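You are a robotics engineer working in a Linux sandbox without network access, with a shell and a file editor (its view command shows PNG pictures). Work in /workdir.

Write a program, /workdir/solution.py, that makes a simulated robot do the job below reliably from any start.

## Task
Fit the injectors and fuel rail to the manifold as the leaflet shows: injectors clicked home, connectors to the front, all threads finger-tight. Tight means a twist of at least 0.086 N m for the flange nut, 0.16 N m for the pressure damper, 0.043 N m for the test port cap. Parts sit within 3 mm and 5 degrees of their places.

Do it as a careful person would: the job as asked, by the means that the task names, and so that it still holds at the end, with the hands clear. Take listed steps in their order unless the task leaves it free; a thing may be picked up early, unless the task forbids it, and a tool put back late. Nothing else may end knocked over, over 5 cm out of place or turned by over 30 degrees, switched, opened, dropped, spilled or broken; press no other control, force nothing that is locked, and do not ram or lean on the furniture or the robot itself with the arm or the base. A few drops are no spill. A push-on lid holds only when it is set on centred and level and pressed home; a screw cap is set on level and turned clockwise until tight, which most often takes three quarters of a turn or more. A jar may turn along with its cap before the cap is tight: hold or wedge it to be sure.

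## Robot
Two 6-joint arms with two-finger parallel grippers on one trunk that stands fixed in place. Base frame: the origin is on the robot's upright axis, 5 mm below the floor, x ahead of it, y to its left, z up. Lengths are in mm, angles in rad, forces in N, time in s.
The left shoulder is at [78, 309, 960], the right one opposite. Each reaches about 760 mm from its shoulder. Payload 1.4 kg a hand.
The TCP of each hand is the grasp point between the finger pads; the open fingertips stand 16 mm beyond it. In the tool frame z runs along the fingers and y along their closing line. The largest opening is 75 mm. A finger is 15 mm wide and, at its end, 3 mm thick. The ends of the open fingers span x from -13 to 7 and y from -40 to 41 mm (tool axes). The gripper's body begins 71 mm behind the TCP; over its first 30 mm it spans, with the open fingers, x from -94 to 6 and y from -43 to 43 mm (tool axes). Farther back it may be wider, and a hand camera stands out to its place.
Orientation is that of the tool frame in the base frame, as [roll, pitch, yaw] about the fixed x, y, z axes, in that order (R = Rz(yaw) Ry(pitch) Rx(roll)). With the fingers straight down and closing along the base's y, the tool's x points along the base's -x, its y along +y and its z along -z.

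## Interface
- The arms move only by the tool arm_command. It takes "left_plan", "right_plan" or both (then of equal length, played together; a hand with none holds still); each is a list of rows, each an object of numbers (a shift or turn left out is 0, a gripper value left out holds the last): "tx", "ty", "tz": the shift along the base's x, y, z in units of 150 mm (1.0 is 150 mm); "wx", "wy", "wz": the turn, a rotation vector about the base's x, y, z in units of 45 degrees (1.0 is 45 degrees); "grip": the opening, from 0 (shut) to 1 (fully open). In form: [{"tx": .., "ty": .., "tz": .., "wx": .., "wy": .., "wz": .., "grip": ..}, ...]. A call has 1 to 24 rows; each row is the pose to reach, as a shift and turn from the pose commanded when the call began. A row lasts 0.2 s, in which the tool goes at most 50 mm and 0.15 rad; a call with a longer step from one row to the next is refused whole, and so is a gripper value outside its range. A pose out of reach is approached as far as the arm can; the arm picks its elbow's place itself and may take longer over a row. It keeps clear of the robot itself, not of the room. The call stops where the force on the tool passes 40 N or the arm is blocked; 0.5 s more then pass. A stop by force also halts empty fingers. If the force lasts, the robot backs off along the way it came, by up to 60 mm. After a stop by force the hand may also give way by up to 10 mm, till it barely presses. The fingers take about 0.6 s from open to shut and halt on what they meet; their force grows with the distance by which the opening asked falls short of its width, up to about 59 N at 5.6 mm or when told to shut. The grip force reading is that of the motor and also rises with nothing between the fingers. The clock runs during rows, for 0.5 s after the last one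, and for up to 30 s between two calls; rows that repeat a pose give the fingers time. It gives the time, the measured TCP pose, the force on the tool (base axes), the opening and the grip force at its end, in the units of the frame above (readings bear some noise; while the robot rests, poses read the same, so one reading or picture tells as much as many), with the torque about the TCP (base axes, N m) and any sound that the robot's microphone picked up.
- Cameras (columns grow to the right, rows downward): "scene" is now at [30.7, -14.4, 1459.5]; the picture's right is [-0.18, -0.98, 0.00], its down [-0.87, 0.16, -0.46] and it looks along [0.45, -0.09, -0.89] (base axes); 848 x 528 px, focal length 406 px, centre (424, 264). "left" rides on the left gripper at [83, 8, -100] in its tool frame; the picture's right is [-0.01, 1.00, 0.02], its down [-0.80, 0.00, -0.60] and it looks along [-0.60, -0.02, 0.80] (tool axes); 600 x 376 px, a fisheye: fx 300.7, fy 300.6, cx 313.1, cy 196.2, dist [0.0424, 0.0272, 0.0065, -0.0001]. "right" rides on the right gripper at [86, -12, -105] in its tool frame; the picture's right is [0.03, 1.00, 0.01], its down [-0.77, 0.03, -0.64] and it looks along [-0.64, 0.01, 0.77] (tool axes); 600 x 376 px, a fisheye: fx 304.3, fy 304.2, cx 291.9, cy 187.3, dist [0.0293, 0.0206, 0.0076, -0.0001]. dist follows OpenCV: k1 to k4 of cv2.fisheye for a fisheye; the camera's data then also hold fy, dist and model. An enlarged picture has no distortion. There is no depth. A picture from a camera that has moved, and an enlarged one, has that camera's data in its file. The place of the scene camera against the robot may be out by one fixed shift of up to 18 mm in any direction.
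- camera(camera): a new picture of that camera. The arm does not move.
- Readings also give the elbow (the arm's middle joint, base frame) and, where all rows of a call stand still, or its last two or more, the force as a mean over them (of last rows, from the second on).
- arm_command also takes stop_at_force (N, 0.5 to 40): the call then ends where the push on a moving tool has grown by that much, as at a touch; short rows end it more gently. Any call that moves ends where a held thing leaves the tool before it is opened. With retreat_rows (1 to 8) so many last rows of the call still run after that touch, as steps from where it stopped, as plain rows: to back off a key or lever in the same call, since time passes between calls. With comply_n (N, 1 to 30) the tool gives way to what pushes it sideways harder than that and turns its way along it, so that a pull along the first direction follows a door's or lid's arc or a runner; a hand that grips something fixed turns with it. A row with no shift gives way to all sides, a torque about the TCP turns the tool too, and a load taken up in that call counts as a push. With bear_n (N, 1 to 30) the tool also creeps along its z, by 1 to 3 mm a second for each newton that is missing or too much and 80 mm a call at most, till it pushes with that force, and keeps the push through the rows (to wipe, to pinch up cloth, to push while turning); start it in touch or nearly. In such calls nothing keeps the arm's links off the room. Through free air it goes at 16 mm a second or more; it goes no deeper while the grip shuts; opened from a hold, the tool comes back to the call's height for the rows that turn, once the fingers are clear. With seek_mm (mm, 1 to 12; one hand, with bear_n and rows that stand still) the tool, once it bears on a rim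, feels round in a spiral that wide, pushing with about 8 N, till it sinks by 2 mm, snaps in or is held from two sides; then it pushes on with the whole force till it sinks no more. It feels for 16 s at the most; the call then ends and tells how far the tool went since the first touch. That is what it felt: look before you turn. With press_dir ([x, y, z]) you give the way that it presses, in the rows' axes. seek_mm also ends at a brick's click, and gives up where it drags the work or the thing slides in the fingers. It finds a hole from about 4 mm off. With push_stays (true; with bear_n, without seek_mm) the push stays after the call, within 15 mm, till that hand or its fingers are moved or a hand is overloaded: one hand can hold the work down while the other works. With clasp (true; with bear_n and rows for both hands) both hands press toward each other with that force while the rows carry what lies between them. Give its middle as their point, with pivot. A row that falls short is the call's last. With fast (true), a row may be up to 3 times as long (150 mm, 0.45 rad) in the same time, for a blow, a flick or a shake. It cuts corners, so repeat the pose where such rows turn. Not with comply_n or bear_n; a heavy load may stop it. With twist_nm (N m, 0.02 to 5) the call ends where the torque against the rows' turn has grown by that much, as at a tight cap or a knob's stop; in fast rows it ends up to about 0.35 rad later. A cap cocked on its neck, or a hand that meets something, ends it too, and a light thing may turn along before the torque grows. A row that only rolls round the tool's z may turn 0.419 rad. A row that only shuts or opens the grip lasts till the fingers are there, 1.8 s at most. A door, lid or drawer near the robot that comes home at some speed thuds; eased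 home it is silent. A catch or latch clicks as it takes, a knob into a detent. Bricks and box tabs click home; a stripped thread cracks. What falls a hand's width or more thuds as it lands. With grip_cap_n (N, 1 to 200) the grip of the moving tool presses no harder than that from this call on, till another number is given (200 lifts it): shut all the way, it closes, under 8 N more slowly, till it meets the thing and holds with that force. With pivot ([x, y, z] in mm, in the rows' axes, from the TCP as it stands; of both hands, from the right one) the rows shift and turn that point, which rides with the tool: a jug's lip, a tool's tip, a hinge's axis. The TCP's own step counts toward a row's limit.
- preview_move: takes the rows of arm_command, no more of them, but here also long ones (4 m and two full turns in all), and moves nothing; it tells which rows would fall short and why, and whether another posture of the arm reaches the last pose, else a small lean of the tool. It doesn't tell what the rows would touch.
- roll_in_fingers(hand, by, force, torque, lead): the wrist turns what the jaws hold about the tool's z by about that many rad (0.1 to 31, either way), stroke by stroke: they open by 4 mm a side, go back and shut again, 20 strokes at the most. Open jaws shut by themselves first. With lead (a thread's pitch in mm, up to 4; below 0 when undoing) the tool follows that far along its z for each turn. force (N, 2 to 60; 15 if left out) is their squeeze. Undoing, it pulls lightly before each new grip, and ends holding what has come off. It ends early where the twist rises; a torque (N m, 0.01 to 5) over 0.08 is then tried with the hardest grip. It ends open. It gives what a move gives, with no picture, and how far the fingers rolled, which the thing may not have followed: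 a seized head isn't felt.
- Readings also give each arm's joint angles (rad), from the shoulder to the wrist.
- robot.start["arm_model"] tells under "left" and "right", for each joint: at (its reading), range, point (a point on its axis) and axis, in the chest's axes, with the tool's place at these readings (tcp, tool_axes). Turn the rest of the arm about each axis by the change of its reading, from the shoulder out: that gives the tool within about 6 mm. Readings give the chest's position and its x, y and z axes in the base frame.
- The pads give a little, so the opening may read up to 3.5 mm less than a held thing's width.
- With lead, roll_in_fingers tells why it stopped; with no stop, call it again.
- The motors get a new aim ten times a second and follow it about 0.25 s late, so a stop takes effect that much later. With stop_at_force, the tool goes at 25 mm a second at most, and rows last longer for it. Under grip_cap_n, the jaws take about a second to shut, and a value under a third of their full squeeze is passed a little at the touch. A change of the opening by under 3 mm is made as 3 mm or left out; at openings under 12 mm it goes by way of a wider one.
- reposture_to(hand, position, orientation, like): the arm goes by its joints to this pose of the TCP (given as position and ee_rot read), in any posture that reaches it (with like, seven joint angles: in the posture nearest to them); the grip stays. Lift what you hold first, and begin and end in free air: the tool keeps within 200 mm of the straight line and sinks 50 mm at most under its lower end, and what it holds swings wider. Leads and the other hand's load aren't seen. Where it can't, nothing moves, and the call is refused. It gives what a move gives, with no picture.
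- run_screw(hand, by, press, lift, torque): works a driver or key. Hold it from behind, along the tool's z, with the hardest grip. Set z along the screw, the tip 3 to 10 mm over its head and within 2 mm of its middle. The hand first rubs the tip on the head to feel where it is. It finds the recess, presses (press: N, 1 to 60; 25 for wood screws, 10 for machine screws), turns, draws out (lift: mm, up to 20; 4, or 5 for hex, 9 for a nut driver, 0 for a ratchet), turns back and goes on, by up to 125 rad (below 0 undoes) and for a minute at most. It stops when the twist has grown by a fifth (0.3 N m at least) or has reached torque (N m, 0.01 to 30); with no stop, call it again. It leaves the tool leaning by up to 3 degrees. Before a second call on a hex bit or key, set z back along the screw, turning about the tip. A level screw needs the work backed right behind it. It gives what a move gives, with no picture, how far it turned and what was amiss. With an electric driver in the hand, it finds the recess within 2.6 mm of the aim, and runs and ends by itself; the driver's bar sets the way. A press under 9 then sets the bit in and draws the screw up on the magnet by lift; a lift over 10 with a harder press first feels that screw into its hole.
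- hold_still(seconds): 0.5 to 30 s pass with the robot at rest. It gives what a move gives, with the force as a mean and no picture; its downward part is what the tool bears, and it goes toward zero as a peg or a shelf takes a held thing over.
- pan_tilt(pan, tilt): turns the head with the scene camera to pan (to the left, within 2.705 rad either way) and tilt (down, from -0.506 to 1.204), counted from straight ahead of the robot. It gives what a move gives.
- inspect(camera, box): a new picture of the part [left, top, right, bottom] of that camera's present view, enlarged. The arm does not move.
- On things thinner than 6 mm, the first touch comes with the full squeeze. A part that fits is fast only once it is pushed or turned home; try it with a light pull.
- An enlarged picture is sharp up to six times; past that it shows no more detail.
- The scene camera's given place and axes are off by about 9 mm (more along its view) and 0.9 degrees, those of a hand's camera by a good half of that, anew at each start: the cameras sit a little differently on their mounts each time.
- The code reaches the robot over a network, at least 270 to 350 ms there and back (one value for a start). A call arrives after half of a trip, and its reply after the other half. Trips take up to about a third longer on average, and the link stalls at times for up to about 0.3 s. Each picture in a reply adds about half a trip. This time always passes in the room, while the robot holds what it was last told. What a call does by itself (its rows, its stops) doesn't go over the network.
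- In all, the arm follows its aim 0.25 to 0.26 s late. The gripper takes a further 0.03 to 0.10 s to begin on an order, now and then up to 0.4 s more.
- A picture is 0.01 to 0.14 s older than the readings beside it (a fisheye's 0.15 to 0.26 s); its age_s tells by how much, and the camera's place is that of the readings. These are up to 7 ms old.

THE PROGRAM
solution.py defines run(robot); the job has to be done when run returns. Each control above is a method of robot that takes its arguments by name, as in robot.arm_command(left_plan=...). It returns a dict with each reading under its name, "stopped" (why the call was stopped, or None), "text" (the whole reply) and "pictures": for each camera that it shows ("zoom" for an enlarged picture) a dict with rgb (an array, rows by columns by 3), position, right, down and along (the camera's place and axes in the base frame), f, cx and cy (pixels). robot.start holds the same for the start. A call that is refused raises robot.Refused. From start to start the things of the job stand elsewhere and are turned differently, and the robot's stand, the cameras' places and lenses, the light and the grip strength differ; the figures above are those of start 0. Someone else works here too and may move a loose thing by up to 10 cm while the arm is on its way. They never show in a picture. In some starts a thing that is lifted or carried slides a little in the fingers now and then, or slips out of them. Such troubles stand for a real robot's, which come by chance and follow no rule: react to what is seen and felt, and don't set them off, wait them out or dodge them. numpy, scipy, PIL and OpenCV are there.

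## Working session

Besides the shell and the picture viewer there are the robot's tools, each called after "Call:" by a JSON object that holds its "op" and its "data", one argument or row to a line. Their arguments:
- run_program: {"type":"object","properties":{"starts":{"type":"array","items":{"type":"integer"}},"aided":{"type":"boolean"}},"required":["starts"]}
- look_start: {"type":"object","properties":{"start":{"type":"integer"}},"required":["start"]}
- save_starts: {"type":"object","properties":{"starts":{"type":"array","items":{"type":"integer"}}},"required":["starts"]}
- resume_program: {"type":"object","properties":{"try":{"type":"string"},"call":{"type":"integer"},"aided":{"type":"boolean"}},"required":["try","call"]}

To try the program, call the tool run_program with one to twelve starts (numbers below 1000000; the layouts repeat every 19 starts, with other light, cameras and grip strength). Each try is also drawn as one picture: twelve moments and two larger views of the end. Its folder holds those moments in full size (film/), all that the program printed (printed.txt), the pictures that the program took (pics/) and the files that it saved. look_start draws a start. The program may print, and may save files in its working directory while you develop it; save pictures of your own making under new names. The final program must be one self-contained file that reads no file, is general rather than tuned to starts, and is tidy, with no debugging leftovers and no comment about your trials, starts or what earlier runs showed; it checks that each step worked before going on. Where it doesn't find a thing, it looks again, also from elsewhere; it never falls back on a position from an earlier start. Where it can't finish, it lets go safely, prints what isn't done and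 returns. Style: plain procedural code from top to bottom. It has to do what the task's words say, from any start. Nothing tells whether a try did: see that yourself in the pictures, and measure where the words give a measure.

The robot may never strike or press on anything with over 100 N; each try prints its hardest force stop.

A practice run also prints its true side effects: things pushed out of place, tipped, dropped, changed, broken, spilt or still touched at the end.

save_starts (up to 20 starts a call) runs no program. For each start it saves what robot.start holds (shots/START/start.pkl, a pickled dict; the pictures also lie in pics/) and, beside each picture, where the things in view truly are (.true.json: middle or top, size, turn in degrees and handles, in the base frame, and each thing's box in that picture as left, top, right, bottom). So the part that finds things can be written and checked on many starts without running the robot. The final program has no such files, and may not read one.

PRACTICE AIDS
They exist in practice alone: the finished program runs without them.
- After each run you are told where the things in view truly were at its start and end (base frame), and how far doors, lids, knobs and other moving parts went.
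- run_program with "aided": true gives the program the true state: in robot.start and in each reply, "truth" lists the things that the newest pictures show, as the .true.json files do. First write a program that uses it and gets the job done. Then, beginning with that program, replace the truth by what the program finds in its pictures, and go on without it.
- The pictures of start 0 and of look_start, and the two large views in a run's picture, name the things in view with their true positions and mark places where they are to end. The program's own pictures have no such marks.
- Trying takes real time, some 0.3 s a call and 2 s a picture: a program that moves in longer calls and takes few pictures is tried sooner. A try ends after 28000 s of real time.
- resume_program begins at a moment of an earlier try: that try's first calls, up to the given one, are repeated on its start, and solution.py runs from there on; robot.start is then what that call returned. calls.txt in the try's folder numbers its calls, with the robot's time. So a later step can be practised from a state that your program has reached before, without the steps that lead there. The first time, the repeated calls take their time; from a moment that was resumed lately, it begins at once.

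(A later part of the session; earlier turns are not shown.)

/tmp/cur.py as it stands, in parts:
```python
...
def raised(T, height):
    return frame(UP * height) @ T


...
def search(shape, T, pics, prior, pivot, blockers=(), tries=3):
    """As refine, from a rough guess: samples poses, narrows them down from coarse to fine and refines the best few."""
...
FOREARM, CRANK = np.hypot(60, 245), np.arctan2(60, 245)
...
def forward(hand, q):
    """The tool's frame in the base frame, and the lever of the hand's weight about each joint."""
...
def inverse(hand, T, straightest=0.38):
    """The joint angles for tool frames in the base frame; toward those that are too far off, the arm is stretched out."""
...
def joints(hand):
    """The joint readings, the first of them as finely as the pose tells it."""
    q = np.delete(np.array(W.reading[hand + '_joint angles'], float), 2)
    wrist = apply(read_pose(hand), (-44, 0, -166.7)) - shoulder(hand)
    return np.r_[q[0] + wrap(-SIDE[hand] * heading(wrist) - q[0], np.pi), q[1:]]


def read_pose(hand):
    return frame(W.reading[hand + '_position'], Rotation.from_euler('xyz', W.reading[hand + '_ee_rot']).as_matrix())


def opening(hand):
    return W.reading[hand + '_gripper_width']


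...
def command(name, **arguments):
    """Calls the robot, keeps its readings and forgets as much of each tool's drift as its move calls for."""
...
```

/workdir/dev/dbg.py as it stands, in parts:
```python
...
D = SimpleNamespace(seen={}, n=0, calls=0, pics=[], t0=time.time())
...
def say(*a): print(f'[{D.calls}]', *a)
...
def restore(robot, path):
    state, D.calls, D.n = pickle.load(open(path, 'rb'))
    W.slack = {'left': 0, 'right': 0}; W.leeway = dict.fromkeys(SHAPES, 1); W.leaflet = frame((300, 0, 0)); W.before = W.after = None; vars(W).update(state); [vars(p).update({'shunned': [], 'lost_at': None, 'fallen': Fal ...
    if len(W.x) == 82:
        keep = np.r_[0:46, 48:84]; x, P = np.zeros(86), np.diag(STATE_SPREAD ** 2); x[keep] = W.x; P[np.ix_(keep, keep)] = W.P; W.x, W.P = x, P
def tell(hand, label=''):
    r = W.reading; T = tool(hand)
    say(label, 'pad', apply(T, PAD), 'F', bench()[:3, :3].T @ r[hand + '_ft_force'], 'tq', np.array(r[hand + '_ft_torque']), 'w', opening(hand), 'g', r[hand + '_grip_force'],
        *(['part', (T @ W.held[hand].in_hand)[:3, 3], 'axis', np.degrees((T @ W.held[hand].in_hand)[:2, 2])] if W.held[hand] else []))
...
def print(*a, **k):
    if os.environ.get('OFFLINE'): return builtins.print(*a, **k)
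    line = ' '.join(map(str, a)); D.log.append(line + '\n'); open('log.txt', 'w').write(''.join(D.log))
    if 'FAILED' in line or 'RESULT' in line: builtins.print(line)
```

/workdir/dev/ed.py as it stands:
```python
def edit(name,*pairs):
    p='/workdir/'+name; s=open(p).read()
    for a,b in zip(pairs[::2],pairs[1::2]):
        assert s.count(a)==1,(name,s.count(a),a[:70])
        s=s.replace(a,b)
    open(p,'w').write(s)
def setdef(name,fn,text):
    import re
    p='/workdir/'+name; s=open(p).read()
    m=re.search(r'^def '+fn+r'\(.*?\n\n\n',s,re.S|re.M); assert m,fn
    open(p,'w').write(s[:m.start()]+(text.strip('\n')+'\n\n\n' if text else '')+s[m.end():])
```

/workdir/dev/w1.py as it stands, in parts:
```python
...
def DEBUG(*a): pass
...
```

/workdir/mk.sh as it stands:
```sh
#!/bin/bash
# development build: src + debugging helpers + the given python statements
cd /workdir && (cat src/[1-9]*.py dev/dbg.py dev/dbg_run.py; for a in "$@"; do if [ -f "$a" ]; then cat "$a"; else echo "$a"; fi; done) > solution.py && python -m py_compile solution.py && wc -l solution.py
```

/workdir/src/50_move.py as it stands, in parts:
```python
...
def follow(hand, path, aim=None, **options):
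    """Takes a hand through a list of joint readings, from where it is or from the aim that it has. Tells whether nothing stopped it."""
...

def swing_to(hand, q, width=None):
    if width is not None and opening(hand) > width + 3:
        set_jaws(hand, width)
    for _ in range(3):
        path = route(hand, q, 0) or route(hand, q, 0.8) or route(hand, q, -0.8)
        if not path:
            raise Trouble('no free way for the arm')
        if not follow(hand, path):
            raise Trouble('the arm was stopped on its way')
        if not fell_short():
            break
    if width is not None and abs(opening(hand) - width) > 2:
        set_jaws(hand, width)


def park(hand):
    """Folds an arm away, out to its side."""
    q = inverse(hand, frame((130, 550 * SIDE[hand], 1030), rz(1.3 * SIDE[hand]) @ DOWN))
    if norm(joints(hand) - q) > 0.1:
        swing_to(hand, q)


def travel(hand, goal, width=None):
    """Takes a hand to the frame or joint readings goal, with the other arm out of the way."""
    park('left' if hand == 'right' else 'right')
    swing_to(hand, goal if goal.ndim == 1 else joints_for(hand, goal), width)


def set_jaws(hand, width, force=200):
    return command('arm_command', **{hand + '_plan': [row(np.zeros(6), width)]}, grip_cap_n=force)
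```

```bash
cd /workdir && ./lg.sh 074_start284 235 275 | cut -c1-200; cat src/80_handle.py
```

```text
[236] bear 4 {} pad [182.9 -363.4 1.3] F [-0.9 1.2 4.6] w 32.6 g 0.0
[236] FEEL -3.2 dF 2.8 at [175.4 -360.7]
 [241] locate seal o48 q=0.5 n=412 [1.3 2.6 1.7 -0.0 0.1 -0.] [180.7 -359.4 -0.4]
[246] shut, planned [179.5 -362.1 8.8] pad [181.7 -360.3 12.2] F [4.9 -1.5 0.] w 16.6 g 38.4
 [252] held seal o49 q=0.31/0.3 n=601 [-1.0 0.4 -0.4 -0.1 -1.2 0.2] w 16.6 
[252] hover err [1.2 2.5 -10.3 -0.6 1.2 -0.]
 [256] held seal o50 q=0.32/0.3 n=596 [0.3 -0.0 -0.1 -0.2 1.4 0.0] w 16.6 
[256] hover err [0.2 -0.1 -5.3 0.0 -1.4 0.0]
 [261] held seal o51 q=0.35/0.3 n=601 [-0.0 0.0 0.0 0.2 -0.0 0.1] w 16.6 
[261] hover err [0.0 -0.5 -1.6 -0.1 0.1 -0.]
[262] bear 5 {} pad [0.6 -130.7 63.6] F [0.1 -0.8 -1.4] w 16.6 g 40.1 part [-0.4 -130.4 51.8] axis [-0.1 -0.2]
[263] bear 5 {} pad [1.2 -130.4 63.1] F [-0.0 -0.4 -1.4] w 16.6 g 39.9 part [0.1 -130.1 51.3] axis [-0.2 -0.3]
[264] stopped: stopped in row 5 (right hand): the force on the tool passed its limit at 63 N (the readings are from after the stop)
[264] text: the right tool went since the first touch: [-1.6, -0.5, -4.8]
[264] bear 6 {'seek_mm': 3} pad [0.9 -128.5 57.7] F [-8.7 -1.8 8.6] w 16.6 g 39.7 part [1.3 -128.1 45.9] axis [-7.5 -0.9]
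 [269] locate seal o52 q=0.6 n=299 [-0.1 0.4 0.4 -0.3 0.2 0.] [-0.1 -131.5 47.8]
[269] CHECK seal [-0.1 -131.5 47.8] tilt [0.2 0.3] yaw 30.0 TRUE [0.0 -131.3] foot 48 yaw 142
[269] CHECKPOINT 04 real 576
# ---------------------------------------------------------------- handling a part

def lose(part, where, why, fallen=True):
    part.T, part.lost_at, part.fallen = None, where, fallen
    raise Trouble(f'the {part.kind} {why}')


def in_sight(hand, part, T):
    return shares_seen(hand, T[None], body_points(part.kind, part.T), scenery(at=middle_of(part)), 1)[0] > 0.45


def look_again(carry):
    """Has a fresh look at a part before it is taken. Tells whether it still stands as the carry was planned for."""
    part, hand, planned = carry.part, carry.hand, carry.part.T @ carry.grip
    if in_sight(hand, part, withdrawn(planned, 35)):
        travel(hand, withdrawn(planned, 35), carry.width)
        take_bearings(hand, middle_of(part))
    else:
        hand = face(body_points(part.kind, part.T), [hand]) or face(body_points(part.kind, part.T))
    lean = 5 if lean_of(part.T) > 4 else 0.4 if on_bench(part) else 1.5
    if hand and not locate(hand, part, (5, 5, 0.7 if on_bench(part) or lean_of(part.T) < 20 else 2.5), lean):
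        lose(part, middle_of(part), 'is no longer where it was', lean_of(part.T) > 20)
    change = gap(planned, part.T @ carry.grip)
    before, now = room_for(carry.hand, hand_points(carry.width), np.array([planned, part.T @ carry.grip]), obstacles([part]))
    return norm(change[:3]) < 7 and norm(change[3:]) < 6 * DEG and now > min(before - 1.2, 2) and strain(carry.hand, part.T @ carry.grip) < np.inf


def check_grip(hand):
    part = W.held[hand]
    if opening(hand) < part.width - 4:
        W.held[hand] = None
        lose(part, apply(tool(hand), PAD), 'is not between the fingers')


def bear(hand, force, way=0, **options):
    """Pushes down with a force, or pulls up with one below zero, after a free way of up to so many mm."""
    for _ in range(4):
        before, rows = tool(hand)[2, 3], min(24, int(5 + way / 2.6))
        command('arm_command', **{hand + '_plan': [row(np.zeros(6))] * rows}, bear_n=abs(force), press_dir=[0, 0, -np.sign(force).item()], **options)
        DEBUG('tell', hand, f'bear {force} {options}')
        sunk = before - tool(hand)[2, 3]
        way -= sunk
        if way < 1 or sunk < 1 or push(hand)[2] > force - 1:
            break
    if W.held[hand]:
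        check_grip(hand)


def press(hand, force):
    """Presses straight down, harder and harder up to a force or a click, and lets up. Each joint is asked for as much more as it yields."""
    start, part = read_pose(hand), W.held[hand]
    aim = first = joints(hand)
    here, *near = apply(forward(hand, first + 1e-5 * np.eye(7, 6, -1))[0], PAD)[:, 2]
    yielding = (near - here) / 1e-5 / STIFFNESS
    for _ in range(18):
        more, moved_by = min(3, force - push(hand)[2]), gap(start, read_pose(hand))
        if more < 0.5 or norm(moved_by[:3]) > 35 or norm(moved_by[3:]) > 6 * DEG or (part and part.fast):
            break
        before, aim = aim, np.clip(aim - more * yielding, *JOINT_RANGE.T)
        if not follow(hand, np.linspace(before, aim, 4)[1:], before):
            return
        DEBUG('tell', hand, 'press')
    follow(hand, np.linspace(aim, first, 9)[1:], aim)
    DEBUG('tell', hand, 'let up')


def tip_height(T, width):
    return apply(T, hand_points(width)[:, :3])[:, 2].min()


def feel_bench(hand):
    """Learns how high a hand is by setting its fingertips on the bench."""
    free = push(hand)[2]
    bear(hand, 4, 9)
    error, drift, up = tip_height(tool(hand), opening(hand)) + 1.5, drift_of(hand)[:3], tool(hand)[2, :3]
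    DEBUG('feel', hand, error, push(hand)[2] - free)
    if abs(error) < 6:
        W.x[drift] -= 0.7 * up * error


def reach_around(carry, T):
    """Takes the open hand down to the pose T around a part. Tells whether it got there."""
    part, hand = carry.part, carry.hand
    blind = not in_sight(hand, part, T)
    if norm(gap(tool(hand), withdrawn(T, 35))[:3]) > 15 or abs(opening(hand) - carry.width) > 3:
        travel(hand, withdrawn(T, 35), carry.width)
        take_bearings(hand, middle_of(part))
    for pose, within in ((withdrawn(T, 12), 2), (T, 1)):
        if not glide(hand, pose, within):
            return False
        if blind and take_bearings(hand, middle_of(part)) and norm(gap(tool(hand), pose)[:3]) > 1.5 and not glide(hand, pose, 1):
            return False
    sunk = obstacles([part]) + (0, 0, 0, 0, 0, tip_height(T, carry.width))
    if part.kind in LOW and on_bench(part) and not carry.pinch and room_for(hand, hand_points(carry.width), T, sunk) > 0.5:
        feel_bench(hand)
        if not glide(hand, T, 0.8):
            return False
    if not blind and locate(hand, part, (2.5, 2.5, 0.25), 1, 0.25) and norm(gap(tool(hand), part.T @ carry.grip)[:3]) > 1.5:
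        return glide(hand, frame((part.T @ carry.grip)[:3, 3], T[:3, :3]), 0.8)
    return True


def back_off(carry, T, why):
    """Ends a failed grip at the pose T. A part that was out of sight may have been moved by it, and is looked for."""
    set_jaws(carry.hand, carry.width)
    glide(carry.hand, withdrawn(T, 35), 5)
    if on_bench(carry.part) and not in_sight(carry.hand, carry.part, T):
        find_again(carry.part, carry.part.T)
    raise Trouble(why)


def take_hold(carry):
    """Goes down around a part and shuts the hand on it."""
    part, hand = carry.part, carry.hand
    T = part.T @ carry.grip
    if not reach_around(carry, T):
        back_off(carry, T, f'the hand was stopped short of the {part.kind}')
    set_jaws(hand, 0, 25 if carry.pinch and part.kind != 'rail' else FORCES[part.kind])
    DEBUG('tell', hand, f'shut, planned {apply(T, PAD)}')
    least, most = (carry.width - 14, carry.width) if carry.pinch else GRIPPED[part.kind]
    if not least < opening(hand) < most:
        back_off(carry, T, f'the fingers did not get a proper hold of the {part.kind}')
    part.in_hand = inv(tool(hand)) @ part.T
    if not carry.pinch:  # the jaws set it square and centre it
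        axis = part.in_hand[:3, 2]
        part.in_hand = twist(np.r_[0, 0, 0, np.cross(axis, unit(axis * (1, 0, 1)))], PAD) @ part.in_hand
        part.in_hand[1, 3] = 0
    part.T, part.gripped, part.width, part.carry, W.held[hand] = None, part.in_hand, opening(hand), carry, part


def lift(hand, height):
    """Raises the held part. A small one is carried with a gentle grip, since a hard one would fling it far if it slipped."""
    part, T = W.held[hand], raised(tool(hand), height)
    if part.kind != 'rail' and not part.carry.pinch:
        set_jaws(hand, 0, 12)
    free = glide(hand, T, 5) or tool(hand)[2, 3] > T[2, 3] - 7
    check_grip(hand)
    if not free:
        raise Trouble(f'the {part.kind} does not come up')
    part.fast = False


def draw_clear(hand):
    """Takes the held part out sideways from under anything that overhangs it."""
    shifts = grid_of_frames(range(-40, 41, 8), range(-40, 41, 8), [0])
    room = room_for(hand, carried_points(hand, opening(hand)), shifts @ tool(hand), obstacles())
    shift = shifts[np.argmax(np.minimum(room, 3) - norm(shifts[:, :3, 3], axis=1) / 20)]
    if shift[:3, 3].any():
        glide(hand, shift @ tool(hand), 3)


def squared(kind, T, place):
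    """A part's pose at a place; a round one keeps the turn that it has at T."""
    return place if kind in ('injector', 'rail') else frame(place[:3, 3], rz(heading(T[:3, 0])))


def sits_at(kind, T, place, mm, degrees, over=0):
    """Whether a part at T is within so many mm and degrees of a place, or of a point up to so far over it."""
    error = gap(squared(kind, T, place), T)
    error[2] -= np.clip(error[2], 0, over)
    return norm(error[:3]) < mm and norm(error[3:]) < degrees * DEG


def nearly_at(kind, T, place):
    return sits_at(kind, T, place, 3, 25, HOVER[kind] - 3)


def line_up(hand, place):
    """Brings the held part upright over a place, by sight, coming down a little with each correction."""
    part = W.held[hand]
    set_jaws(hand, 0, FORCES[part.kind])
    for k in range(7):
        check_grip(hand)
        take_bearings(hand, place[:3, 3])
        if not locate_in_hand(hand) and part.kind != 'seal':
            raise Trouble(f'the {part.kind} sits badly in the fingers')
        wanted = raised(squared(part.kind, held_pose(hand), place), HOVER[part.kind])
        error = gap(held_pose(hand), wanted)
        DEBUG('hover', error)
        if norm(error[:2]) < 0.6 + 0.2 * k and abs(error[2]) < 8 and norm(error[3:]) < (0.35 if part.kind == 'rail' else 1.1) * (1 + k / 6) * DEG:
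            return
        if norm(error[3:]) > 25 * DEG or not glide(hand, raised(wanted, max(0, 5 - 2.5 * k)) @ inv(part.in_hand), 0.7):
            break
    lift(hand, 15)
    raise Trouble(f'the {part.kind} could not be lined up')


def lower(hand, place):
    """Lowers the held part to a place, and feels for the way in if it stops short. Tells whether it is down."""
    kind = W.held[hand].kind
    force = 10 if kind == 'rail' else 5
    bear(hand, force, max(0, held_pose(hand)[2, 3] - place[2, 3]))
    for short in (0, 1.2) if kind == 'seal' else (1.8,):
        if held_pose(hand)[2, 3] > place[2, 3] + short and place[2, 3] > 0:
            bear(hand, force + 1, seek_mm=3)
    return place[2, 3] == 0 or held_pose(hand)[2, 3] < place[2, 3] + 2.5


def stroke(hand, start, seat, angle, rise=0.0, step=0.13, **options):
    """Turns a hand from the pose start about the upright through a seat. Tells whether nothing stopped it."""
    rows = np.ceil(abs(angle) / step + 0.3)
    shares = np.arange(0.5, rows) / (rows - 0.5)
    return follow(hand, [joints_for(hand, twist(np.r_[0, 0, rise, 0, 0, angle] * share, seat[:3, 3]) @ start) for share in shares], **options)


def start_thread(hand, seat):
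    """Sets the held part on its thread and gives it a first turn. Tells whether it holds against a light pull."""
    bear(hand, 4, max(0, held_pose(hand)[2, 3] - seat[2, 3]))
    if held_pose(hand)[2, 3] > seat[2, 3] + HOVER[W.held[hand].kind] - 5.5:
        bear(hand, 4, seek_mm=2)
    start = frame((seat - held_pose(hand))[:3, 3] * (1, 1, 0)) @ tool(hand)
    stroke(hand, start, seat, -120 * DEG, bear_n=3, press_dir=[0, 0, -1])
    DEBUG('tell', hand, 'first stroke')
    before, W.held[hand].fast = tool(hand), True
    for way, play in ((0, 2), (13, 5.5)):  # a longer pull tells a free part from an arm that gives
        bear(hand, -3, way)
        if tool(hand)[2, 3] < before[2, 3] + play:
            return True
    glide(hand, raised(before, 12), 3)
    stroke(hand, tool(hand), seat, wrap(heading(start[:3, 1]) - heading(before[:3, 1])))
    return False


def set_down(hand, place, threaded=False):
    """Takes the held part to a place; one that is nearly there is only set straight."""
    part, settle = W.held[hand], start_thread if threaded else lower
    if nearly_at(part.kind, held_pose(hand), place):
        straight = raised(squared(part.kind, held_pose(hand), place), held_pose(hand)[2, 3] - place[2, 3])
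        if glide(hand, straight @ inv(part.in_hand), 1) and settle(hand, place):
            return
    lift(hand, 25)
    if part.kind == 'rail':
        draw_clear(hand)
    travel(hand, raised(place @ inv(part.in_hand), HOVER[part.kind] + 10))
    if part.carry.pinch:
        glide(hand, raised(place @ inv(part.in_hand), 10))
        bear(hand, 3, 14)
        return
    for ahead in (0, -1.8, 1.8):  # the aim is least sure along the camera's line of sight
        line_up(hand, frame(ahead * np.cross(tool(hand)[:3, 1], UP)) @ place)
        if settle(hand, place):
            return
        lift(hand, place[2, 3] + HOVER[part.kind] + 10 - held_pose(hand)[2, 3])
    raise Trouble(f'the {part.kind} does not go into its place')


def let_go(hand, place):
    """Opens a hand, draws it up and sees how the part stands."""
    part, T = W.held[hand], held_pose(hand)
    if part.kind != 'seal':
        bear(hand, 1)
    W.held[hand] = None
    set_jaws(hand, part.carry.width)
    if opening(hand) < part.carry.width - 5:  # the fingertips are caught beside the part
        set_jaws(hand, opening(hand) - 1)
        glide(hand, raised(tool(hand), 4))
        set_jaws(hand, part.carry.width)
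    if part.carry.pinch:
        glide(hand, withdrawn(tool(hand), 30), 4)
        find_again(part, place)
    else:
        part.T = raised(squared(part.kind, T, place), max(0, T[2, 3] - place[2, 3]) * (place[2, 3] > 0))
        glide(hand, raised(part.T @ inv(part.in_hand), 22), 4)
        look_over(hand, part)


def find_again(part, T):
    """Looks for a part that has been left at about T, any way up."""
    part.T = None
    look_closely(part, [T, T])
    if part.T is None:
        lose(part, middle_of(part, T), 'is not where it was left')


def look_over(hand, part):
    take_bearings(hand, middle_of(part))
    mm, lean = ((4, 4, 0.7), 0.4 if lean_of(part.T) < 20 else 5) if on_bench(part) else (2, 5 if part.kind == 'seal' else 2)
    if not locate(hand, part, mm, lean, 0.5):
        lose(part, middle_of(part), 'did not stay where it was put')
    DEBUG('check', part)


def put_aside(hand):
    """Puts the held part down at a resting place near by."""
    part, things = W.held[hand], obstacles()
    place = part.carry.place
    if not part.carry.pinch:
        places = resting_places(part, things)
        poses = np.array(places)[:, None] @ frame(R=rz(AZIMUTHS))
        cost = pose_costs(poses @ inv(part.in_hand), part.kind, part.carry.width, things, HOVER[part.kind] + 10, -3)[list(SIDE).index(hand)]
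        cost += [free_turns(part.kind, place, things) for place in places] + norm(poses[..., :3, 3] - tool(hand)[:3, 3], axis=-1) / 300
        cost += 3 * (norm(poses[..., :2, 3] - place[:2, 3], axis=-1) < 5)
        if cost.min() == np.inf:
            raise Trouble(f'there is nowhere to put the {part.kind}')
        place = part.carry.place = poses[np.unravel_index(cost.argmin(), cost.shape)]
    set_down(hand, place)
    let_go(hand, place)


def next_push(carry):
    """The poses at which the held injector begins and ends its next push."""
    things, options = obstacles([carry.nudged]), np.reshape(pushes(carry.nudged, carry.end), (-1, 1, 2, 4, 4))
    poses = options @ frame(R=rz(AZIMUTHS))[:, None]
    cost = pose_costs(poses @ inv(carry.part.in_hand), 'injector', 14, things, 33, -3)[list(SIDE).index(carry.hand)].max(-1)
    cost += np.reshape([0.4 * k + free_turns('injector', start, things) + free_turns('injector', end, things) for k, (start, end) in enumerate(options[:, 0])], cost.shape)
    if not np.any(cost < np.inf):
        raise Trouble(f'the {carry.nudged.kind} cannot be pushed on')
    return poses[np.unravel_index(cost.argmin(), cost.shape)]


def nudge(carry):
    """Pushes a part out of its corner, bit by bit, with the held injector, and puts the injector back."""
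    hand, pusher, part = carry.hand, carry.part, carry.nudged
    lift(hand, 25)
    for _ in range(12):
        start, end = next_push(carry)
        travel(hand, raised(start @ inv(pusher.in_hand), 33))
        line_up(hand, start)
        if glide(hand, start @ inv(pusher.in_hand), 1):
            follow(hand, [joints_for(hand, (start + share * (end - start)) @ inv(pusher.in_hand)) for share in np.linspace(0, 1, 12)[1:]])
            DEBUG('tell', hand, 'nudged')
        lift(hand, 33)
        find_again(part, frame(0.8 * (end - start)[:3, 3]) @ part.T)
        if norm(middle_of(part)[:2] - carry.end[:2]) < 15:
            break
    put_aside(hand)


def lay_down(hand):
    """Lays the held part on the open bench, well away from the edge, whichever way up it is."""
    part, T = W.held[hand], tool(hand)
    points = carried_points(hand, opening(hand))
    poses = OPEN_BENCH[:, None] @ frame(R=rz(AZIMUTHS)) @ frame(UP * (15 + T[2, 3] - apply(T, points[:, :3])[:, 2].min()), T[:3, :3])
    cost = strain(hand, poses) - room_for(hand, points, poses, obstacles()) + np.maximum(0, -poses[..., 0, 3]) / 15
    travel(hand, poses[np.unravel_index(cost.argmin(), cost.shape)])
    bear(hand, 3, 25)
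    set_jaws(hand, opening(hand) + 14)
    W.held[hand] = None
    glide(hand, withdrawn(tool(hand), 35), 5)
    lose(part, apply(tool(hand), PAD), 'had to be laid down')
```

```bash
cd /workdir && python - <<'E'
import glob,re
n=0
for f in sorted(glob.glob('runs/0[4-7]*/log.txt')):
    L=open(f).read().split('\n'); n+=1
    for i,l in enumerate(L):
        m=re.search(r'passed its limit at (\d+) N',l)
        if m:
            call=l.split(']')[0]
            nxt=[x for x in L[i+1:i+4] if x.startswith(call) and 'text' not in x]
            plan=[x for x in L[:i] if 'PLAN' in x]
            print(f.split('/')[1],call+']',m.group(1),'N',plan[-1].split()[2] if plan else '', re.sub(r' +',' ',nxt[0])[len(call)+2:60] if nxt else '')
print(n)
E
```

```text
042_start58 [265] 43 N seal 
042_start58 [267] 48 N seal 
042_start58 [272] 42 N seal 
042_start58 [275] 50 N seal 
042_start62 [188] 40 N seal 
042_start62 [191] 44 N seal 
042_start62 [197] 44 N seal 
042_start67 [137] 45 N seal 
042_start67 [144] 46 N seal 
042_start67 [175] 45 N seal glide force [ 4.3 -8. 6.6] short [-14.16 59.94 -15.87 
042_start67 [204] 45 N seal 
042_start67 [211] 47 N seal 
042_start67 [236] 41 N seal 
042_start67 [243] 45 N seal 
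042_start67 [274] 47 N seal 
042_start67 [280] 50 N seal 
042_start71 [359] 45 N injector 
043_start93 [207] 40 N seal bear 16 {} pad [ -0.7 -42.6 62.91] F [-0.15 1.29 4.3 ]
047_start23 [10] 46 N  
049_start78 [617] 40 N seal bear 6 {'seek_mm': 3} pad [ -1.45 -43.53 56.66] F [0.3
052_start111 [197] 47 N seal TROUBLE the arm was stopped on its way ['fit_part:1913
052_start113 [220] 56 N seal bear 6 {'seek_mm': 3} pad [ 0.73 -129.82 57.75] F [-10
052_start143 [302] 52 N spacer glide force [-2.1 1.8 15.3] short [ 7.72 -0.73 -51.97 
052_start143 [311] 52 N spacer glide force [-0.5 1.5 15. ] short [ 6.66 6.83 -54.38 2
052_start143 [312] 40 N spacer glide force [-5.9 0. 13.8] short [ -0.38 8.02 -32.41 3
052_start143 [320] 55 N spacer glide force [-2.8 0.8 15.4] short [ 5.95 1.15 -50.09 0
052_start143 [329] 51 N spacer glide force [-2.7 0.8 15.7] short [ 4.28 -1.34 -50.25 
052_start143 [338] 50 N spacer glide force [-2.8 0.5 14.6] short [ 9.16 9.03 -54.43 3
052_start143 [339] 45 N spacer glide force [-1.8 1.4 15.5] short [ 1.2 10.22 -32.07 3
053_start164 [319] 51 N damper 
053_start164 [320] 43 N damper TROUBLE the hand was stopped short of the damper ['fet
053_start164 [329] 40 N damper 
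055_start177 [524] 57 N spacer 
055_start177 [534] 46 N spacer 
055_start177 [544] 41 N spacer 
063_start113 [242] 40 N seal bear 6 {'seek_mm': 3} pad [ -0.38 -130.2 56.08] F [-6.
067_start88 [104] 40 N seal 
074_start284 [264] 63 N seal bear 6 {'seek_mm': 3} pad [ 0.93 -128.55 57.79] F [-8.
128
```

```bash
cd /workdir && python - <<'E'
exec(open('/workdir/dev/ed.py').read())
edit('src/50_move.py', '''def swing_to(hand, q, width=None):
    if width is not None and opening(hand) > width + 3:
        set_jaws(hand, width)
    for _ in range(3):
''', '''def bend_elbow(hand):
    """Bends an elbow back that has gone past straight; rows alone would leave it there."""
    if joints(hand)[2] < CRANK + 0.05:
        q = inverse(hand, read_pose(hand), 0.5)
        T = forward(hand, q)[0]
        command('reposture_to', hand=hand, position=T[:3, 3].tolist(), orientation=Rotation.from_matrix(T[:3, :3]).as_euler('xyz').tolist(),
                like=np.insert(q, 2, 0).tolist())
        DEBUG('tell', hand, f'reposture {joints(hand)}')


def swing_to(hand, q, width=None):
    if width is not None and opening(hand) > width + 3:
        set_jaws(hand, width)
    for _ in range(3):
        bend_elbow(hand)
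''')
E
./mk.sh "DEADLINE=3000" "RESUME='/workdir/runs/074_start278/ck_13.pkl'"; cat src/90_run.py
```

```text
2372 solution.py
def undertake(step, *arguments):
    """Insists on a step in which a part may get lost, with a picture of how things were before it."""
    if W.before is None or not missing():
        W.before, W.after = insist(overview), None
    return insist(step, *arguments)


def clear_corners():
    """Fetches the parts that the assembly would shut in; one that cannot be had now is tried again in its turn."""
    for part in W.parts:
        try:
            if part.kind not in ('seal', 'injector', 'rail'):
                undertake(fetch_early, part, dict(JOB)[part.kind])
        except Trouble:
            print(f'The {part.kind} could not be brought out.')


def clear_away():
    """Leaves both hands empty and folded away."""
    for hand in SIDE:
        try:
            insist(park, hand)
        except Trouble:
            print(f'The {hand} arm could not be folded away.')


def to_do():
    """The steps of the job whose parts are not home."""
    return [(kind, goal) for kind, goal in JOB if not any(part.home and part.kind == kind and norm((part.T - goal)[:2, 3]) < 20 for part in W.parts)]


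def run(robot):
    try:
        get_ready(robot)
        while to_do():
            kind, goal = to_do()[0]
            if len(to_do()) == len(JOB) - len(BOSSES):
                clear_corners()
            part = undertake(fit_part, kind, goal)
            if kind in THREADS:
                insist(tighten, part, goal)
            part.home = True
            DEBUG('done', len(JOB) - len(to_do()))
    except Trouble as trouble:
        print('Giving up:', trouble)
    clear_away()
    print('Not fitted: ' + ', '.join(kind for kind, _ in to_do()) if to_do() else 'All parts are fitted.')
```

Call:
{"op": "resume_program", "data": {
  "try": "074_start278",
  "call": 1050,
  "aided": true
}}

```text
start 278: the program ran to its end; ended at 2308 s after 215 calls; force stops 0; side effects: none; picture: runs/075_start278/film.png
truly, at the start (base frame, mm): injector seal middle [483.0, 380.0, 741.0], turned 178.0 degrees; injector seal middle [415.0, 367.0, 741.0], turned -6.0 degrees; injector seal middle [650.0, 465.0, 741.0], turned 132.0 degrees; injector seal middle [402.0, -267.0, 741.0], turned -73.0 degrees; fuel rail middle [429.0, 67.0, 763.0], turned -88.0 degrees; rail spacer middle [449.0, -183.0, 747.0], turned -21.0 degrees; rail spacer middle [557.0, -279.0, 747.0], turned 9.0 degrees; orange injector middle [453.0, 315.0, 777.0], turned -158.0 degrees; orange injector middle [500.0, 317.0, 777.0], turned -170.0 degrees; orange injector middle [544.0, 318.0, 777.0], turned -152.0 degrees; orange injector middle [592.0, 321.0, 777.0], turned -166.0 degrees; flange nut middle [503.0, 482.0, 740.0], turned -72.0 degrees; flange nut middle [510.0, -300.0, 740.0], turned 160.0 degrees; pressure damper middle [650.0, -54.0, 754.0], turned -97.0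 degrees
truly, at the end (base frame, mm): injector seal middle [513.0, 108.0, 789.0], turned 137.0 degrees; injector seal middle [517.0, 21.0, 789.0], turned -65.0 degrees; injector seal middle [511.0, 196.0, 789.0], turned 106.0 degrees; injector seal middle [521.0, -68.0, 789.0], turned -105.0 degrees; fuel rail middle [534.0, 80.0, 858.0], turned -88.0 degrees; rail spacer middle [551.0, 154.0, 851.0], turned 10.0 degrees; orange injector middle [505.0, 108.0, 812.0], turned -88.0 degrees; orange injector middle [509.0, 20.0, 812.0], turned -88.0 degrees; orange injector middle [512.0, -68.0, 812.0], turned -87.0 degrees; orange injector middle [502.0, 196.0, 812.0], turned -87.0 degrees; flange nut middle [550.0, 154.0, 875.0], turned -42.0 degrees; flange nut middle [557.0, -22.0, 875.0], turned -108.0 degrees; pressure damper middle [520.0, -72.0, 892.0], turned 65.0 degrees; test port cap middle [510.0, 194.0, 881.0], turned 149.0 degrees
[1265] RESULT home 15 real 1917 cpu 24 robot 2307.4 troubles 1
```

```bash
cd /workdir; head -12 runs/075_start278/log.txt | cut -c1-220; grep TROUBLE runs/075_start278/log.txt; sed -n '/^10\(49\|5[0-4]\) /p' runs/075_start278/calls.txt; head -5 runs/075_start278/calls.txt
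```

```text
[1051] reposture [ 0.35  1.34  0.03  1.39  0.85 -0.9 ] pad [ 37.07 -92.73 165.05] F [8.03 0.71 1.8 ] tq [-0.02  0.    0.01] w 27.3 g 0.0
[1052]   text: right hand out of reach, approached as far as the arm can: row 1 (row 1: joint 3 at its end (1 is at the shoulder); short by 23.0 mm and 0.052 rad)
[1053] reposture [ 0.33  1.33  0.03  1.41  0.85 -0.9 ] pad [  38.13 -103.63  168.23] F [10.16  1.53  4.  ] tq [ 0.   -0.02 -0.01] w 27.3 g 0.0
[1054]   text: right hand out of reach, approached as far as the arm can: row 1 (row 1: joint 3 at its end (1 is at the shoulder); short by 24.0 mm and 0.07 rad)
[1055] reposture [ 0.31  1.33  0.03  1.43  0.86 -0.89] pad [  39.24 -115.31  169.69] F [6.92 0.55 1.9 ] tq [-0.02 -0.03 -0.02] w 27.3 g 0.1
[1056]   text: right hand out of reach, approached as far as the arm can: row 1 (row 1: joint 3 at its end (1 is at the shoulder); short by 24.0 mm and 0.07 rad)
[1057] PLAN cap [ 11.89 360.77   0.46] -> [  0.  130.  137.9] left cost 0.67 width 26 tilts 8 8 az 10 70 final real 1368
[1058] reposture [ 0.29  1.32  0.03  1.45  0.87 -0.89] pad [  39.87 -127.04  171.22] F [6.42 0.57 3.2 ] tq [0.02 0.02 0.  ] w 27.3 g 0.1
[1059]   text: right hand out of reach, approached as far as the arm can: row 1 (row 1: joint 3 at its end (1 is at the shoulder); short by 25.0 mm and 0.07 rad)
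[1060] reposture [ 0.27  1.32  0.02  1.47  0.87 -0.89] pad [  40.91 -138.36  173.16] F [5.34 0.91 1.9 ] tq [ 0.02 -0.01  0.02] w 27.3 g 0.2
[1061]   text: right hand out of reach, approached as far as the arm can: row 1 (row 1: joint 3 at its end (1 is at the shoulder); short by 24.0 mm and 0.07 rad)
[1062] reposture [ 0.25  1.32  0.02  1.48  0.88 -0.88] pad [  41.85 -149.81  173.98] F [ 5.6 -0.1  2.4] tq [0.01 0.05 0.01] w 27.3 g 0.0
[1108] TROUBLE the arm was stopped on its way ['tighten:2085', 'travel:897', 'park:892', 'swing_to:881']
1049 1894.0 s arm_command
1050 1895.1 s arm_command
1051 1896.6 s reposture_to
1052 1898.0 s arm_command
1053 1899.4 s reposture_to
1054 1900.7 s arm_command
1 2.8 s arm_command
2 6.1 s arm_command
3 6.5 s camera
4 7.2 s inspect
5 9.4 s arm_command
```

```bash
cd /workdir && grep -E "reposture|out of reach|TROUBLE|stopped" runs/075_start278/log.txt | grep -v "torque grew" | sed -E 's/ +/ /g; s/ F \[.*//; s/text: right hand out of reach, approached as far as the arm can/OOR/; s/\(1 is at the shoulder\)//' | tail -n +12 | cut -c1-160 | tail -32
```

```text
[1063] OOR: row 1 (row 1: joint 3 at its end ; short by 29.0 mm and 0.087 rad)
[1078] reposture [ 0.24 1.31 0.02 1.49 0.88 -0.88] pad [ 42.16 -155.86 175.52]
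[1079] OOR: row 1 (row 1: joint 3 at its end ; short by 32.0 mm and 0.087 rad)
[1080] reposture [ 0.23 1.31 0.02 1.5 0.88 -0.88] pad [ 42.63 -159.63 177.34]
[1081] OOR: row 1 (row 1: joint 3, 4 at its end ; short by 35.0 mm and 0.087 rad)
[1082] reposture [ 0.23 1.31 0.02 1.5 0.88 -0.88] pad [ 42.25 -160.9 177.75]
[1083] OOR: row 1 (row 1: joint 3, 4 at its end ; short by 35.0 mm and 0.105 rad)
[1105] reposture [ 0.23 1.31 0.02 1.5 0.88 -0.89] pad [ 41.87 -162.29 177.48]
[1106] OOR: row 1 (row 1: joint 3, 4 at its end ; short by 35.0 mm and 0.087 rad)
[1107] reposture [ 0.23 1.31 0.02 1.51 0.88 -0.89] pad [ 40.7 -163.47 176.61]
[1108] stopped: stopped in row 20 (right hand): the arm was blocked; the commanded pose is now the measured one
Trouble: the arm was stopped on its way
[1108] TROUBLE the arm was stopped on its way ['tighten:2085', 'travel:897', 'park:892', 'swing_to:881']
[1109] reposture [-1.21 1.05 0.04 1.55 1.53 0.03] pad [-295.93 -831.06 278.46]
```

```bash
cd /workdir && python - <<'E'
exec(open('/workdir/dev/ed.py').read())
edit('src/50_move.py', "q = inverse(hand, read_pose(hand), 0.5)", "q = inverse(hand, raised(read_pose(hand), 20), 0.8)")
E
./mk.sh "DEADLINE=60" "RESUME='/workdir/runs/074_start278/ck_13.pkl'" "real_restore = restore" "def restore(*a): real_restore(*a); D.t0 = time.time()"
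```

```text
2374 solution.py
```

Call:
{"op": "resume_program", "data": {
  "try": "074_start278",
  "call": 1050,
  "aided": true
}}

```text
start 278: the program ran to its end; ended at 1955 s after 41 calls; force stops 0; side effects: inj cap is still touched; picture: runs/076_start278/film.png
truly, at the start (base frame, mm): injector seal middle [483.0, 380.0, 741.0], turned 178.0 degrees; injector seal middle [415.0, 367.0, 741.0], turned -6.0 degrees; injector seal middle [650.0, 465.0, 741.0], turned 132.0 degrees; injector seal middle [402.0, -267.0, 741.0], turned -73.0 degrees; fuel rail middle [429.0, 67.0, 763.0], turned -88.0 degrees; rail spacer middle [449.0, -183.0, 747.0], turned -21.0 degrees; rail spacer middle [557.0, -279.0, 747.0], turned 9.0 degrees; orange injector middle [453.0, 315.0, 777.0], turned -158.0 degrees; orange injector middle [500.0, 317.0, 777.0], turned -170.0 degrees; orange injector middle [544.0, 318.0, 777.0], turned -152.0 degrees; orange injector middle [592.0, 321.0, 777.0], turned -166.0 degrees; flange nut middle [503.0, 482.0, 740.0], turned -72.0 degrees; flange nut middle [510.0, -300.0, 740.0], turned 160.0 degrees; pressure damper middle [650.0, -54.0, 754.0], turned -97.0 degrees
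truly, at the end (base frame, mm): injector seal middle [513.0, 108.0, 789.0], turned 137.0 degrees; injector seal middle [517.0, 21.0, 789.0], turned -65.0 degrees; injector seal middle [511.0, 196.0, 789.0], turned 106.0 degrees; injector seal middle [521.0, -68.0, 789.0], turned -105.0 degrees; fuel rail middle [534.0, 80.0, 858.0], turned -88.0 degrees; rail spacer middle [551.0, 154.0, 851.0], turned 10.0 degrees; orange injector middle [505.0, 108.0, 812.0], turned -88.0 degrees; orange injector middle [509.0, 20.0, 812.0], turned -88.0 degrees; orange injector middle [512.0, -68.0, 812.0], turned -87.0 degrees; orange injector middle [502.0, 196.0, 812.0], turned -87.0 degrees; flange nut middle [550.0, 154.0, 875.0], turned -43.0 degrees; flange nut middle [557.0, -22.0, 875.0], turned -109.0 degrees; pressure damper middle [372.0, -140.0, 754.0], turned 64.0 degrees; test port cap middle [510.0, 194.0, 884.0], turned 33.0 degrees; leaflet middle [859.0, 77.0, 868.0], turned -75.0 degrees
[1091] FAILED TimeoutError() ['run:2204', 'undertake:2170', 'insist:2358', 'insist:2140', 'fit_part:2051', 'bring:2008', 'set_down:1891', 'start_thread:1866', 'bear:1689', 'command:620', 'call:2269']
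[1092] RESULT home 13 real 73 cpu 6 robot 1954.7 troubles 1
```

```bash
cd /workdir; head -12 runs/076_start278/log.txt | cut -c1-220;  sed -n '/^10\(49\|5[0-4]\) /p' runs/076_start278/calls.txt
```

```text
[1051] reposture [ 0.35  1.31  0.03  1.48  0.85 -0.93] pad [ 21.07 -98.12 178.14] F [8.63 0.59 2.  ] tq [-0.01  0.    0.01] w 27.3 g 0.0
[1052] stopped: stopped in row 22 (right hand): the arm was blocked; the commanded pose is now the measured one
Trouble: the arm was stopped on its way
[1052] TROUBLE the arm was stopped on its way ['overview:1187', 'park:892', 'swing_to:881']
[1053] reposture [-1.21  0.95  0.17  1.55  1.58  0.  ] pad [-308.28 -817.98  289.66] F [-0.1 -0.1 -1.1] tq [-0.02 -0.02 -0.01] w 27.3 g 0.2
[1055] PLAN cap [ 11.89 360.77   0.46] -> [  0.  130.  137.9] left cost 0.67 width 26 tilts 8 8 az 10 70 final real 9
  [1059] locate cap o154 q=0.58 n=258 [ 2.59  0.08 -0.75  0.17  0.13 -0.  ] [ 14.47 360.85  -0.29]
[1062] bear 4 {} pad [ 14.22 361.     2.74] F [-1.16  1.14  4.6 ] tq [-0.09  0.   -0.05] w 27.3 g 0.1
[1062] FEEL -0.36 dF 3.6 at [ 15.11 361.12]
  [1066] locate cap o155 q=0.59 n=239 [ 0.74 -1.36  0.25 -0.01  0.18  0.  ] [ 15.21 359.48  -0.04]
[1068] shut, planned [ 14.54 360.81   9.79] pad [ 15.4  359.74  10.29] F [0.62 0.58 0.7 ] tq [-0.02 -0.02 -0.03] w 13.6 g 32.8
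  [1074] held cap o156 q=0.72/0.74 n=177 [-0.31  0.    0.76  0.14 -0.66 -0.02] w 13.6 
1049 1894.0 s arm_command
1050 1895.1 s arm_command
1051 1896.4 s reposture_to
1052 1902.6 s arm_command
1053 1904.2 s reposture_to
1054 1906.3 s arm_command
```

```bash
cd /workdir && cat > dev/x14.py <<'E'
def run(robot):
    restore(robot, '/workdir/runs/074_start278/ck_13.pkl'); D.t0 = time.time()
    hand = 'right'
    for up, el in ((30, 1.1), (10, 1.3), (0, 1.5)):
        q = inverse(hand, raised(read_pose(hand), up), el)
        T = forward(hand, q)[0]
        say('want', q, T[:3, 3], 'from', read_pose(hand)[:3, 3])
        r = command('reposture_to', hand=hand, position=T[:3, 3].tolist(), orientation=Rotation.from_matrix(T[:3, :3]).as_euler('xyz').tolist(), like=np.insert(q, 2, 0).tolist())
        say('got', joints(hand), read_pose(hand)[:3, 3], r['time'], r['text'][:200].replace('\n', ' | '))
E
./mk.sh dev/x14.py
```

```text
2379 solution.py
```

Call:
{"op": "resume_program", "data": {
  "try": "074_start278",
  "call": 1050
}}

```text
start 278: the program ran to its end; ended at 1899 s after 3 calls; force stops 0; side effects: none; picture: runs/077_start278/film.png
truly, at the start (base frame, mm): injector seal middle [483.0, 380.0, 741.0], turned 178.0 degrees; injector seal middle [415.0, 367.0, 741.0], turned -6.0 degrees; injector seal middle [650.0, 465.0, 741.0], turned 132.0 degrees; injector seal middle [402.0, -267.0, 741.0], turned -73.0 degrees; fuel rail middle [429.0, 67.0, 763.0], turned -88.0 degrees; rail spacer middle [449.0, -183.0, 747.0], turned -21.0 degrees; rail spacer middle [557.0, -279.0, 747.0], turned 9.0 degrees; orange injector middle [453.0, 315.0, 777.0], turned -158.0 degrees; orange injector middle [500.0, 317.0, 777.0], turned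 -170.0 degrees; orange injector middle [544.0, 318.0, 777.0], turned -152.0 degrees; orange injector middle [592.0, 321.0, 777.0], turned -166.0 degrees; flange nut middle [503.0, 482.0, 740.0], turned -72.0 degrees; flange nut middle [510.0, -300.0, 740.0], turned 160.0 degrees; pressure damper middle [650.0, -54.0, 754.0], turned -97.0 degrees
truly, at the end (base frame, mm): injector seal middle [513.0, 108.0, 789.0], turned 137.0 degrees; injector seal middle [517.0, 21.0, 789.0], turned -65.0 degrees; injector seal middle [511.0, 196.0, 789.0], turned 106.0 degrees; injector seal middle [521.0, -68.0, 789.0], turned -105.0 degrees; fuel rail middle [534.0, 80.0, 858.0], turned -88.0 degrees; rail spacer middle [551.0, 154.0, 851.0], turned 10.0 degrees; rail spacer middle [557.0, -22.0, 851.0], turned 39.0 degrees; orange injector middle [505.0, 108.0, 812.0], turned -88.0 degrees; orange injector middle [509.0, 20.0, 812.0], turned -88.0 degrees; orange injector middle [512.0, -68.0, 812.0], turned -87.0 degrees; orange injector middle [502.0, 196.0, 812.0], turned -87.0 degrees; flange nut middle [550.0, 154.0, 875.0], turned -43.0 degrees; flange nut middle [557.0, -22.0, 875.0], turned -109.0 degrees; pressure damper middle [372.0, -140.0, 754.0], turned 64.0 degrees; test port cap middle [516.0, 425.0, 743.0], turned 92.0 degrees; leaflet middle [859.0, 77.0, 868.0], turned -75.0 degrees
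```

```bash
cd /workdir; cat runs/077_start278/printed.txt runs/077_start278/log.txt 2>/dev/null | cut -c1-330
```

```text
[1050] want [ 0.34  0.76  1.1   0.89  0.85 -0.9 ] [513.7  -47.37 923.56] from [561.5 -30.2 914.5]
[1051] got [ 0.35  1.32  0.03  1.48  0.85 -0.93] [544.1 -36.1 918.3] 1896.3 time: 1896.3 | left_position: [131.9, 554.3, 1030.9] | left_ee_rot: [-3.14, 0.021, -1.852] | left_ft_force: [-0.6, -1.3, 0.1] | left_ft_torque: [0.01, -0.01, -0.01] | left_gripper_width: 27.3 | left_grip_force: 0
[1051] want [ 0.35  0.68  1.3   0.85  0.85 -0.93] [481.2  -58.82 902.26] from [544.1 -36.1 918.3]
[1052] got [ 0.36  1.33  0.03  1.51  0.85 -0.92] [534.  -35.4 911.6] 1897.5 time: 1897.5 | left_position: [131.8, 554.4, 1030.9] | left_ee_rot: [-3.14, 0.021, -1.852] | left_ft_force: [-0.6, 0.0, 0.9] | left_ft_torque: [-0.02, -0.01, 0.02] | left_gripper_width: 27.3 | left_grip_force: 0.
[1052] want [ 0.36  0.61  1.5   0.76  0.85 -0.92] [448.99 -66.98 879.13] from [534.  -35.4 911.6]
[1053] got [ 0.37  1.35  0.03  1.52  0.86 -0.91] [528.5 -32.7 901.2] 1898.7 time: 1898.7 | left_position: [131.8, 554.3, 1030.9] | left_ee_rot: [-3.14, 0.021, -1.852] | left_ft_force: [0.1, 0.0, -0.7] | left_ft_torque: [0.0, 0.0, -0.03] | left_gripper_width: 27.3 | left_grip_force: 0.1 | l
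```

```bash
cd /workdir && python - <<'E'
exec(open('/workdir/dev/ed.py').read())
setdef('src/50_move.py', 'bend_elbow', '''def bend_elbow(hand):
    """Brings back an elbow that has gone past straight: the arm is stretched and raised, and then dips its forearm."""
    fold, rise, dip = np.array([[0, -0.49, 1, -0.51, 0, 0], [0, -1, 0, 1, 0, 0], [0, 0, 1, -1, 0, 0]])
    for _ in range(3):
        q = joints(hand)
        if q[2] < CRANK + 0.05:
            straight = q + (CRANK - q[2]) * fold + 0.1 * rise
            follow(hand, [*np.linspace(q, straight, 4)[1:], straight, straight + 0.12 * dip, straight + 0.12 * dip + 0.3 * fold])
            DEBUG('tell', hand, f'elbow {joints(hand)}')
''')
E
cat > dev/x14.py <<'E'
def run(robot):
    restore(robot, '/workdir/runs/074_start278/ck_13.pkl'); D.t0 = time.time()
    hand = 'right'
    tell(hand, f'{joints(hand)}')
    park(hand)
    tell(hand, f'{joints(hand)}')
    fold, rise, dip = np.array([[0, -0.49, 1, -0.51, 0, 0], [0, -1, 0, 1, 0, 0], [0, 0, 1, -1, 0, 0]])
    for hand, q0, q1 in (('right', -0.3, 1.1), ('right', 0.2, 1.0), ('left', 0.1, 1.15), ('left', -0.4, 0.9)):
        q = np.array([q0, q1 - 0.15, 0.55, 1.1, 1.2, -0.5])
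        travel(hand, q)
        s = q + (CRANK - q[2]) * fold
        follow(hand, [s, s, s - 0.12 * dip, s - 0.12 * dip - 0.08 * fold])
        tell(hand, f'flipped {joints(hand)}')
        park(hand)
        tell(hand, f'parked {joints(hand)}')
E
./mk.sh dev/x14.py
```

```text
2386 solution.py
```

Call:
{"op": "resume_program", "data": {
  "try": "074_start278",
  "call": 1050
}}

```text
start 278: the program crashed; ended at 1915 s after 8 calls; force stops 0; side effects: none; picture: runs/078_start278/film.png
truly, at the start (base frame, mm): injector seal middle [483.0, 380.0, 741.0], turned 178.0 degrees; injector seal middle [415.0, 367.0, 741.0], turned -6.0 degrees; injector seal middle [650.0, 465.0, 741.0], turned 132.0 degrees; injector seal middle [402.0, -267.0, 741.0], turned -73.0 degrees; fuel rail middle [429.0, 67.0, 763.0], turned -88.0 degrees; rail spacer middle [449.0, -183.0, 747.0], turned -21.0 degrees; rail spacer middle [557.0, -279.0, 747.0], turned 9.0 degrees; orange injector middle [453.0, 315.0, 777.0], turned -158.0 degrees; orange injector middle [500.0, 317.0, 777.0], turned -170.0 degrees; orange injector middle [544.0, 318.0, 777.0], turned -152.0 degrees; orange injector middle [592.0, 321.0, 777.0], turned -166.0 degrees; flange nut middle [503.0, 482.0, 740.0], turned -72.0 degrees; flange nut middle [510.0, -300.0, 740.0], turned 160.0 degrees; pressure damper middle [650.0, -54.0, 754.0], turned -97.0 degrees
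truly, at the end (base frame, mm): injector seal middle [513.0, 108.0, 789.0], turned 137.0 degrees; injector seal middle [517.0, 21.0, 789.0], turned -65.0 degrees; injector seal middle [511.0, 196.0, 789.0], turned 106.0 degrees; injector seal middle [521.0, -68.0, 789.0], turned -105.0 degrees; fuel rail middle [534.0, 80.0, 858.0], turned -88.0 degrees; orange injector middle [505.0, 108.0, 812.0], turned -88.0 degrees; orange injector middle [509.0, 20.0, 812.0], turned -88.0 degrees; orange injector middle [512.0, -68.0, 812.0], turned -87.0 degrees; orange injector middle [502.0, 196.0, 812.0], turned -87.0 degrees; flange nut middle [550.0, 154.0, 875.0], turned -43.0 degrees; flange nut middle [557.0, -22.0, 875.0], turned -109.0 degrees; pressure damper middle [372.0, -140.0, 754.0], turned 64.0 degrees; test port cap middle [516.0, 425.0, 743.0], turned 92.0 degrees
Traceback (most recent call last):
  File "solution.py", line 2376, in run
    park(hand)
    ~~~~^^^^^^
  File "solution.py", line 893, in park
    swing_to(hand, q)
    ~~~~~~~~^^^^^^^^^
  File "solution.py", line 882, in swing_to
    raise Trouble('the arm was stopped on its way')
<run_path>.Trouble: the arm was stopped on its way
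```

```bash
cd /workdir; cat runs/078_start278/printed.txt runs/078_start278/log.txt 2>/dev/null | sed -E 's/ +/ /g; s/ tq.*//' | cut -c1-230
```

```text
Traceback (most recent call last):
 File "solution.py", line 2376, in run
 park(hand)
 ~~~~^^^^^^
 File "solution.py", line 893, in park
 swing_to(hand, q)
 ~~~~~~~~^^^^^^^^^
 File "solution.py", line 882, in swing_to
 raise Trouble('the arm was stopped on its way')
<run_path>.Trouble: the arm was stopped on its way
[1050] [ 0.34 1.34 0.03 1.39 0.85 -0.9 ] pad [ 38.4 -91.82 168.74] F [7.46 1.63 1. ]
[1051] elbow [ 0.34 1.34 0.03 1.39 0.85 -0.9 ] pad [ 38.19 -91.91 168.75] F [8.06 1.51 2.1 ]
[1052] elbow [ 0.34 1.34 0.03 1.39 0.85 -0.9 ] pad [ 38.19 -91.91 168.75] F [7.74 1.02 1.4 ]
[1053] stopped: stopped in row 6 (right hand): the arm was blocked; the commanded pose is now the measured one
[1053] elbow [ 0.35 1.34 0.03 1.39 0.85 -0.9 ] pad [ 38.33 -92.14 168.03] F [3.25 1.28 1. ]
[1054] text: right hand out of reach, approached as far as the arm can: row 2 (row 2: joint 3 at its end (1 is at the shoulder); short by 41.0 mm and 0.105 rad)
[1055] elbow [ 0.28 1.28 0.03 1.5 0.87 -0.89] pad [ 32.15 -131.34 192.94] F [7.55 1.33 4.1 ]
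[1056] elbow [ 0.28 1.23 0.03 1.55 0.87 -0.9 ] pad [ 22.44 -134.17 213.67] F [7.84 0.92 4. ]
[1057] elbow [ 0.29 1.2 0.03 1.55 0.88 -0.84] pad [ 20.02 -132.07 231.87] F [8.91 0.08 4.8 ]
[1058] stopped: stopped in row 21 (right hand): the arm was blocked; the commanded pose is now the measured one
```

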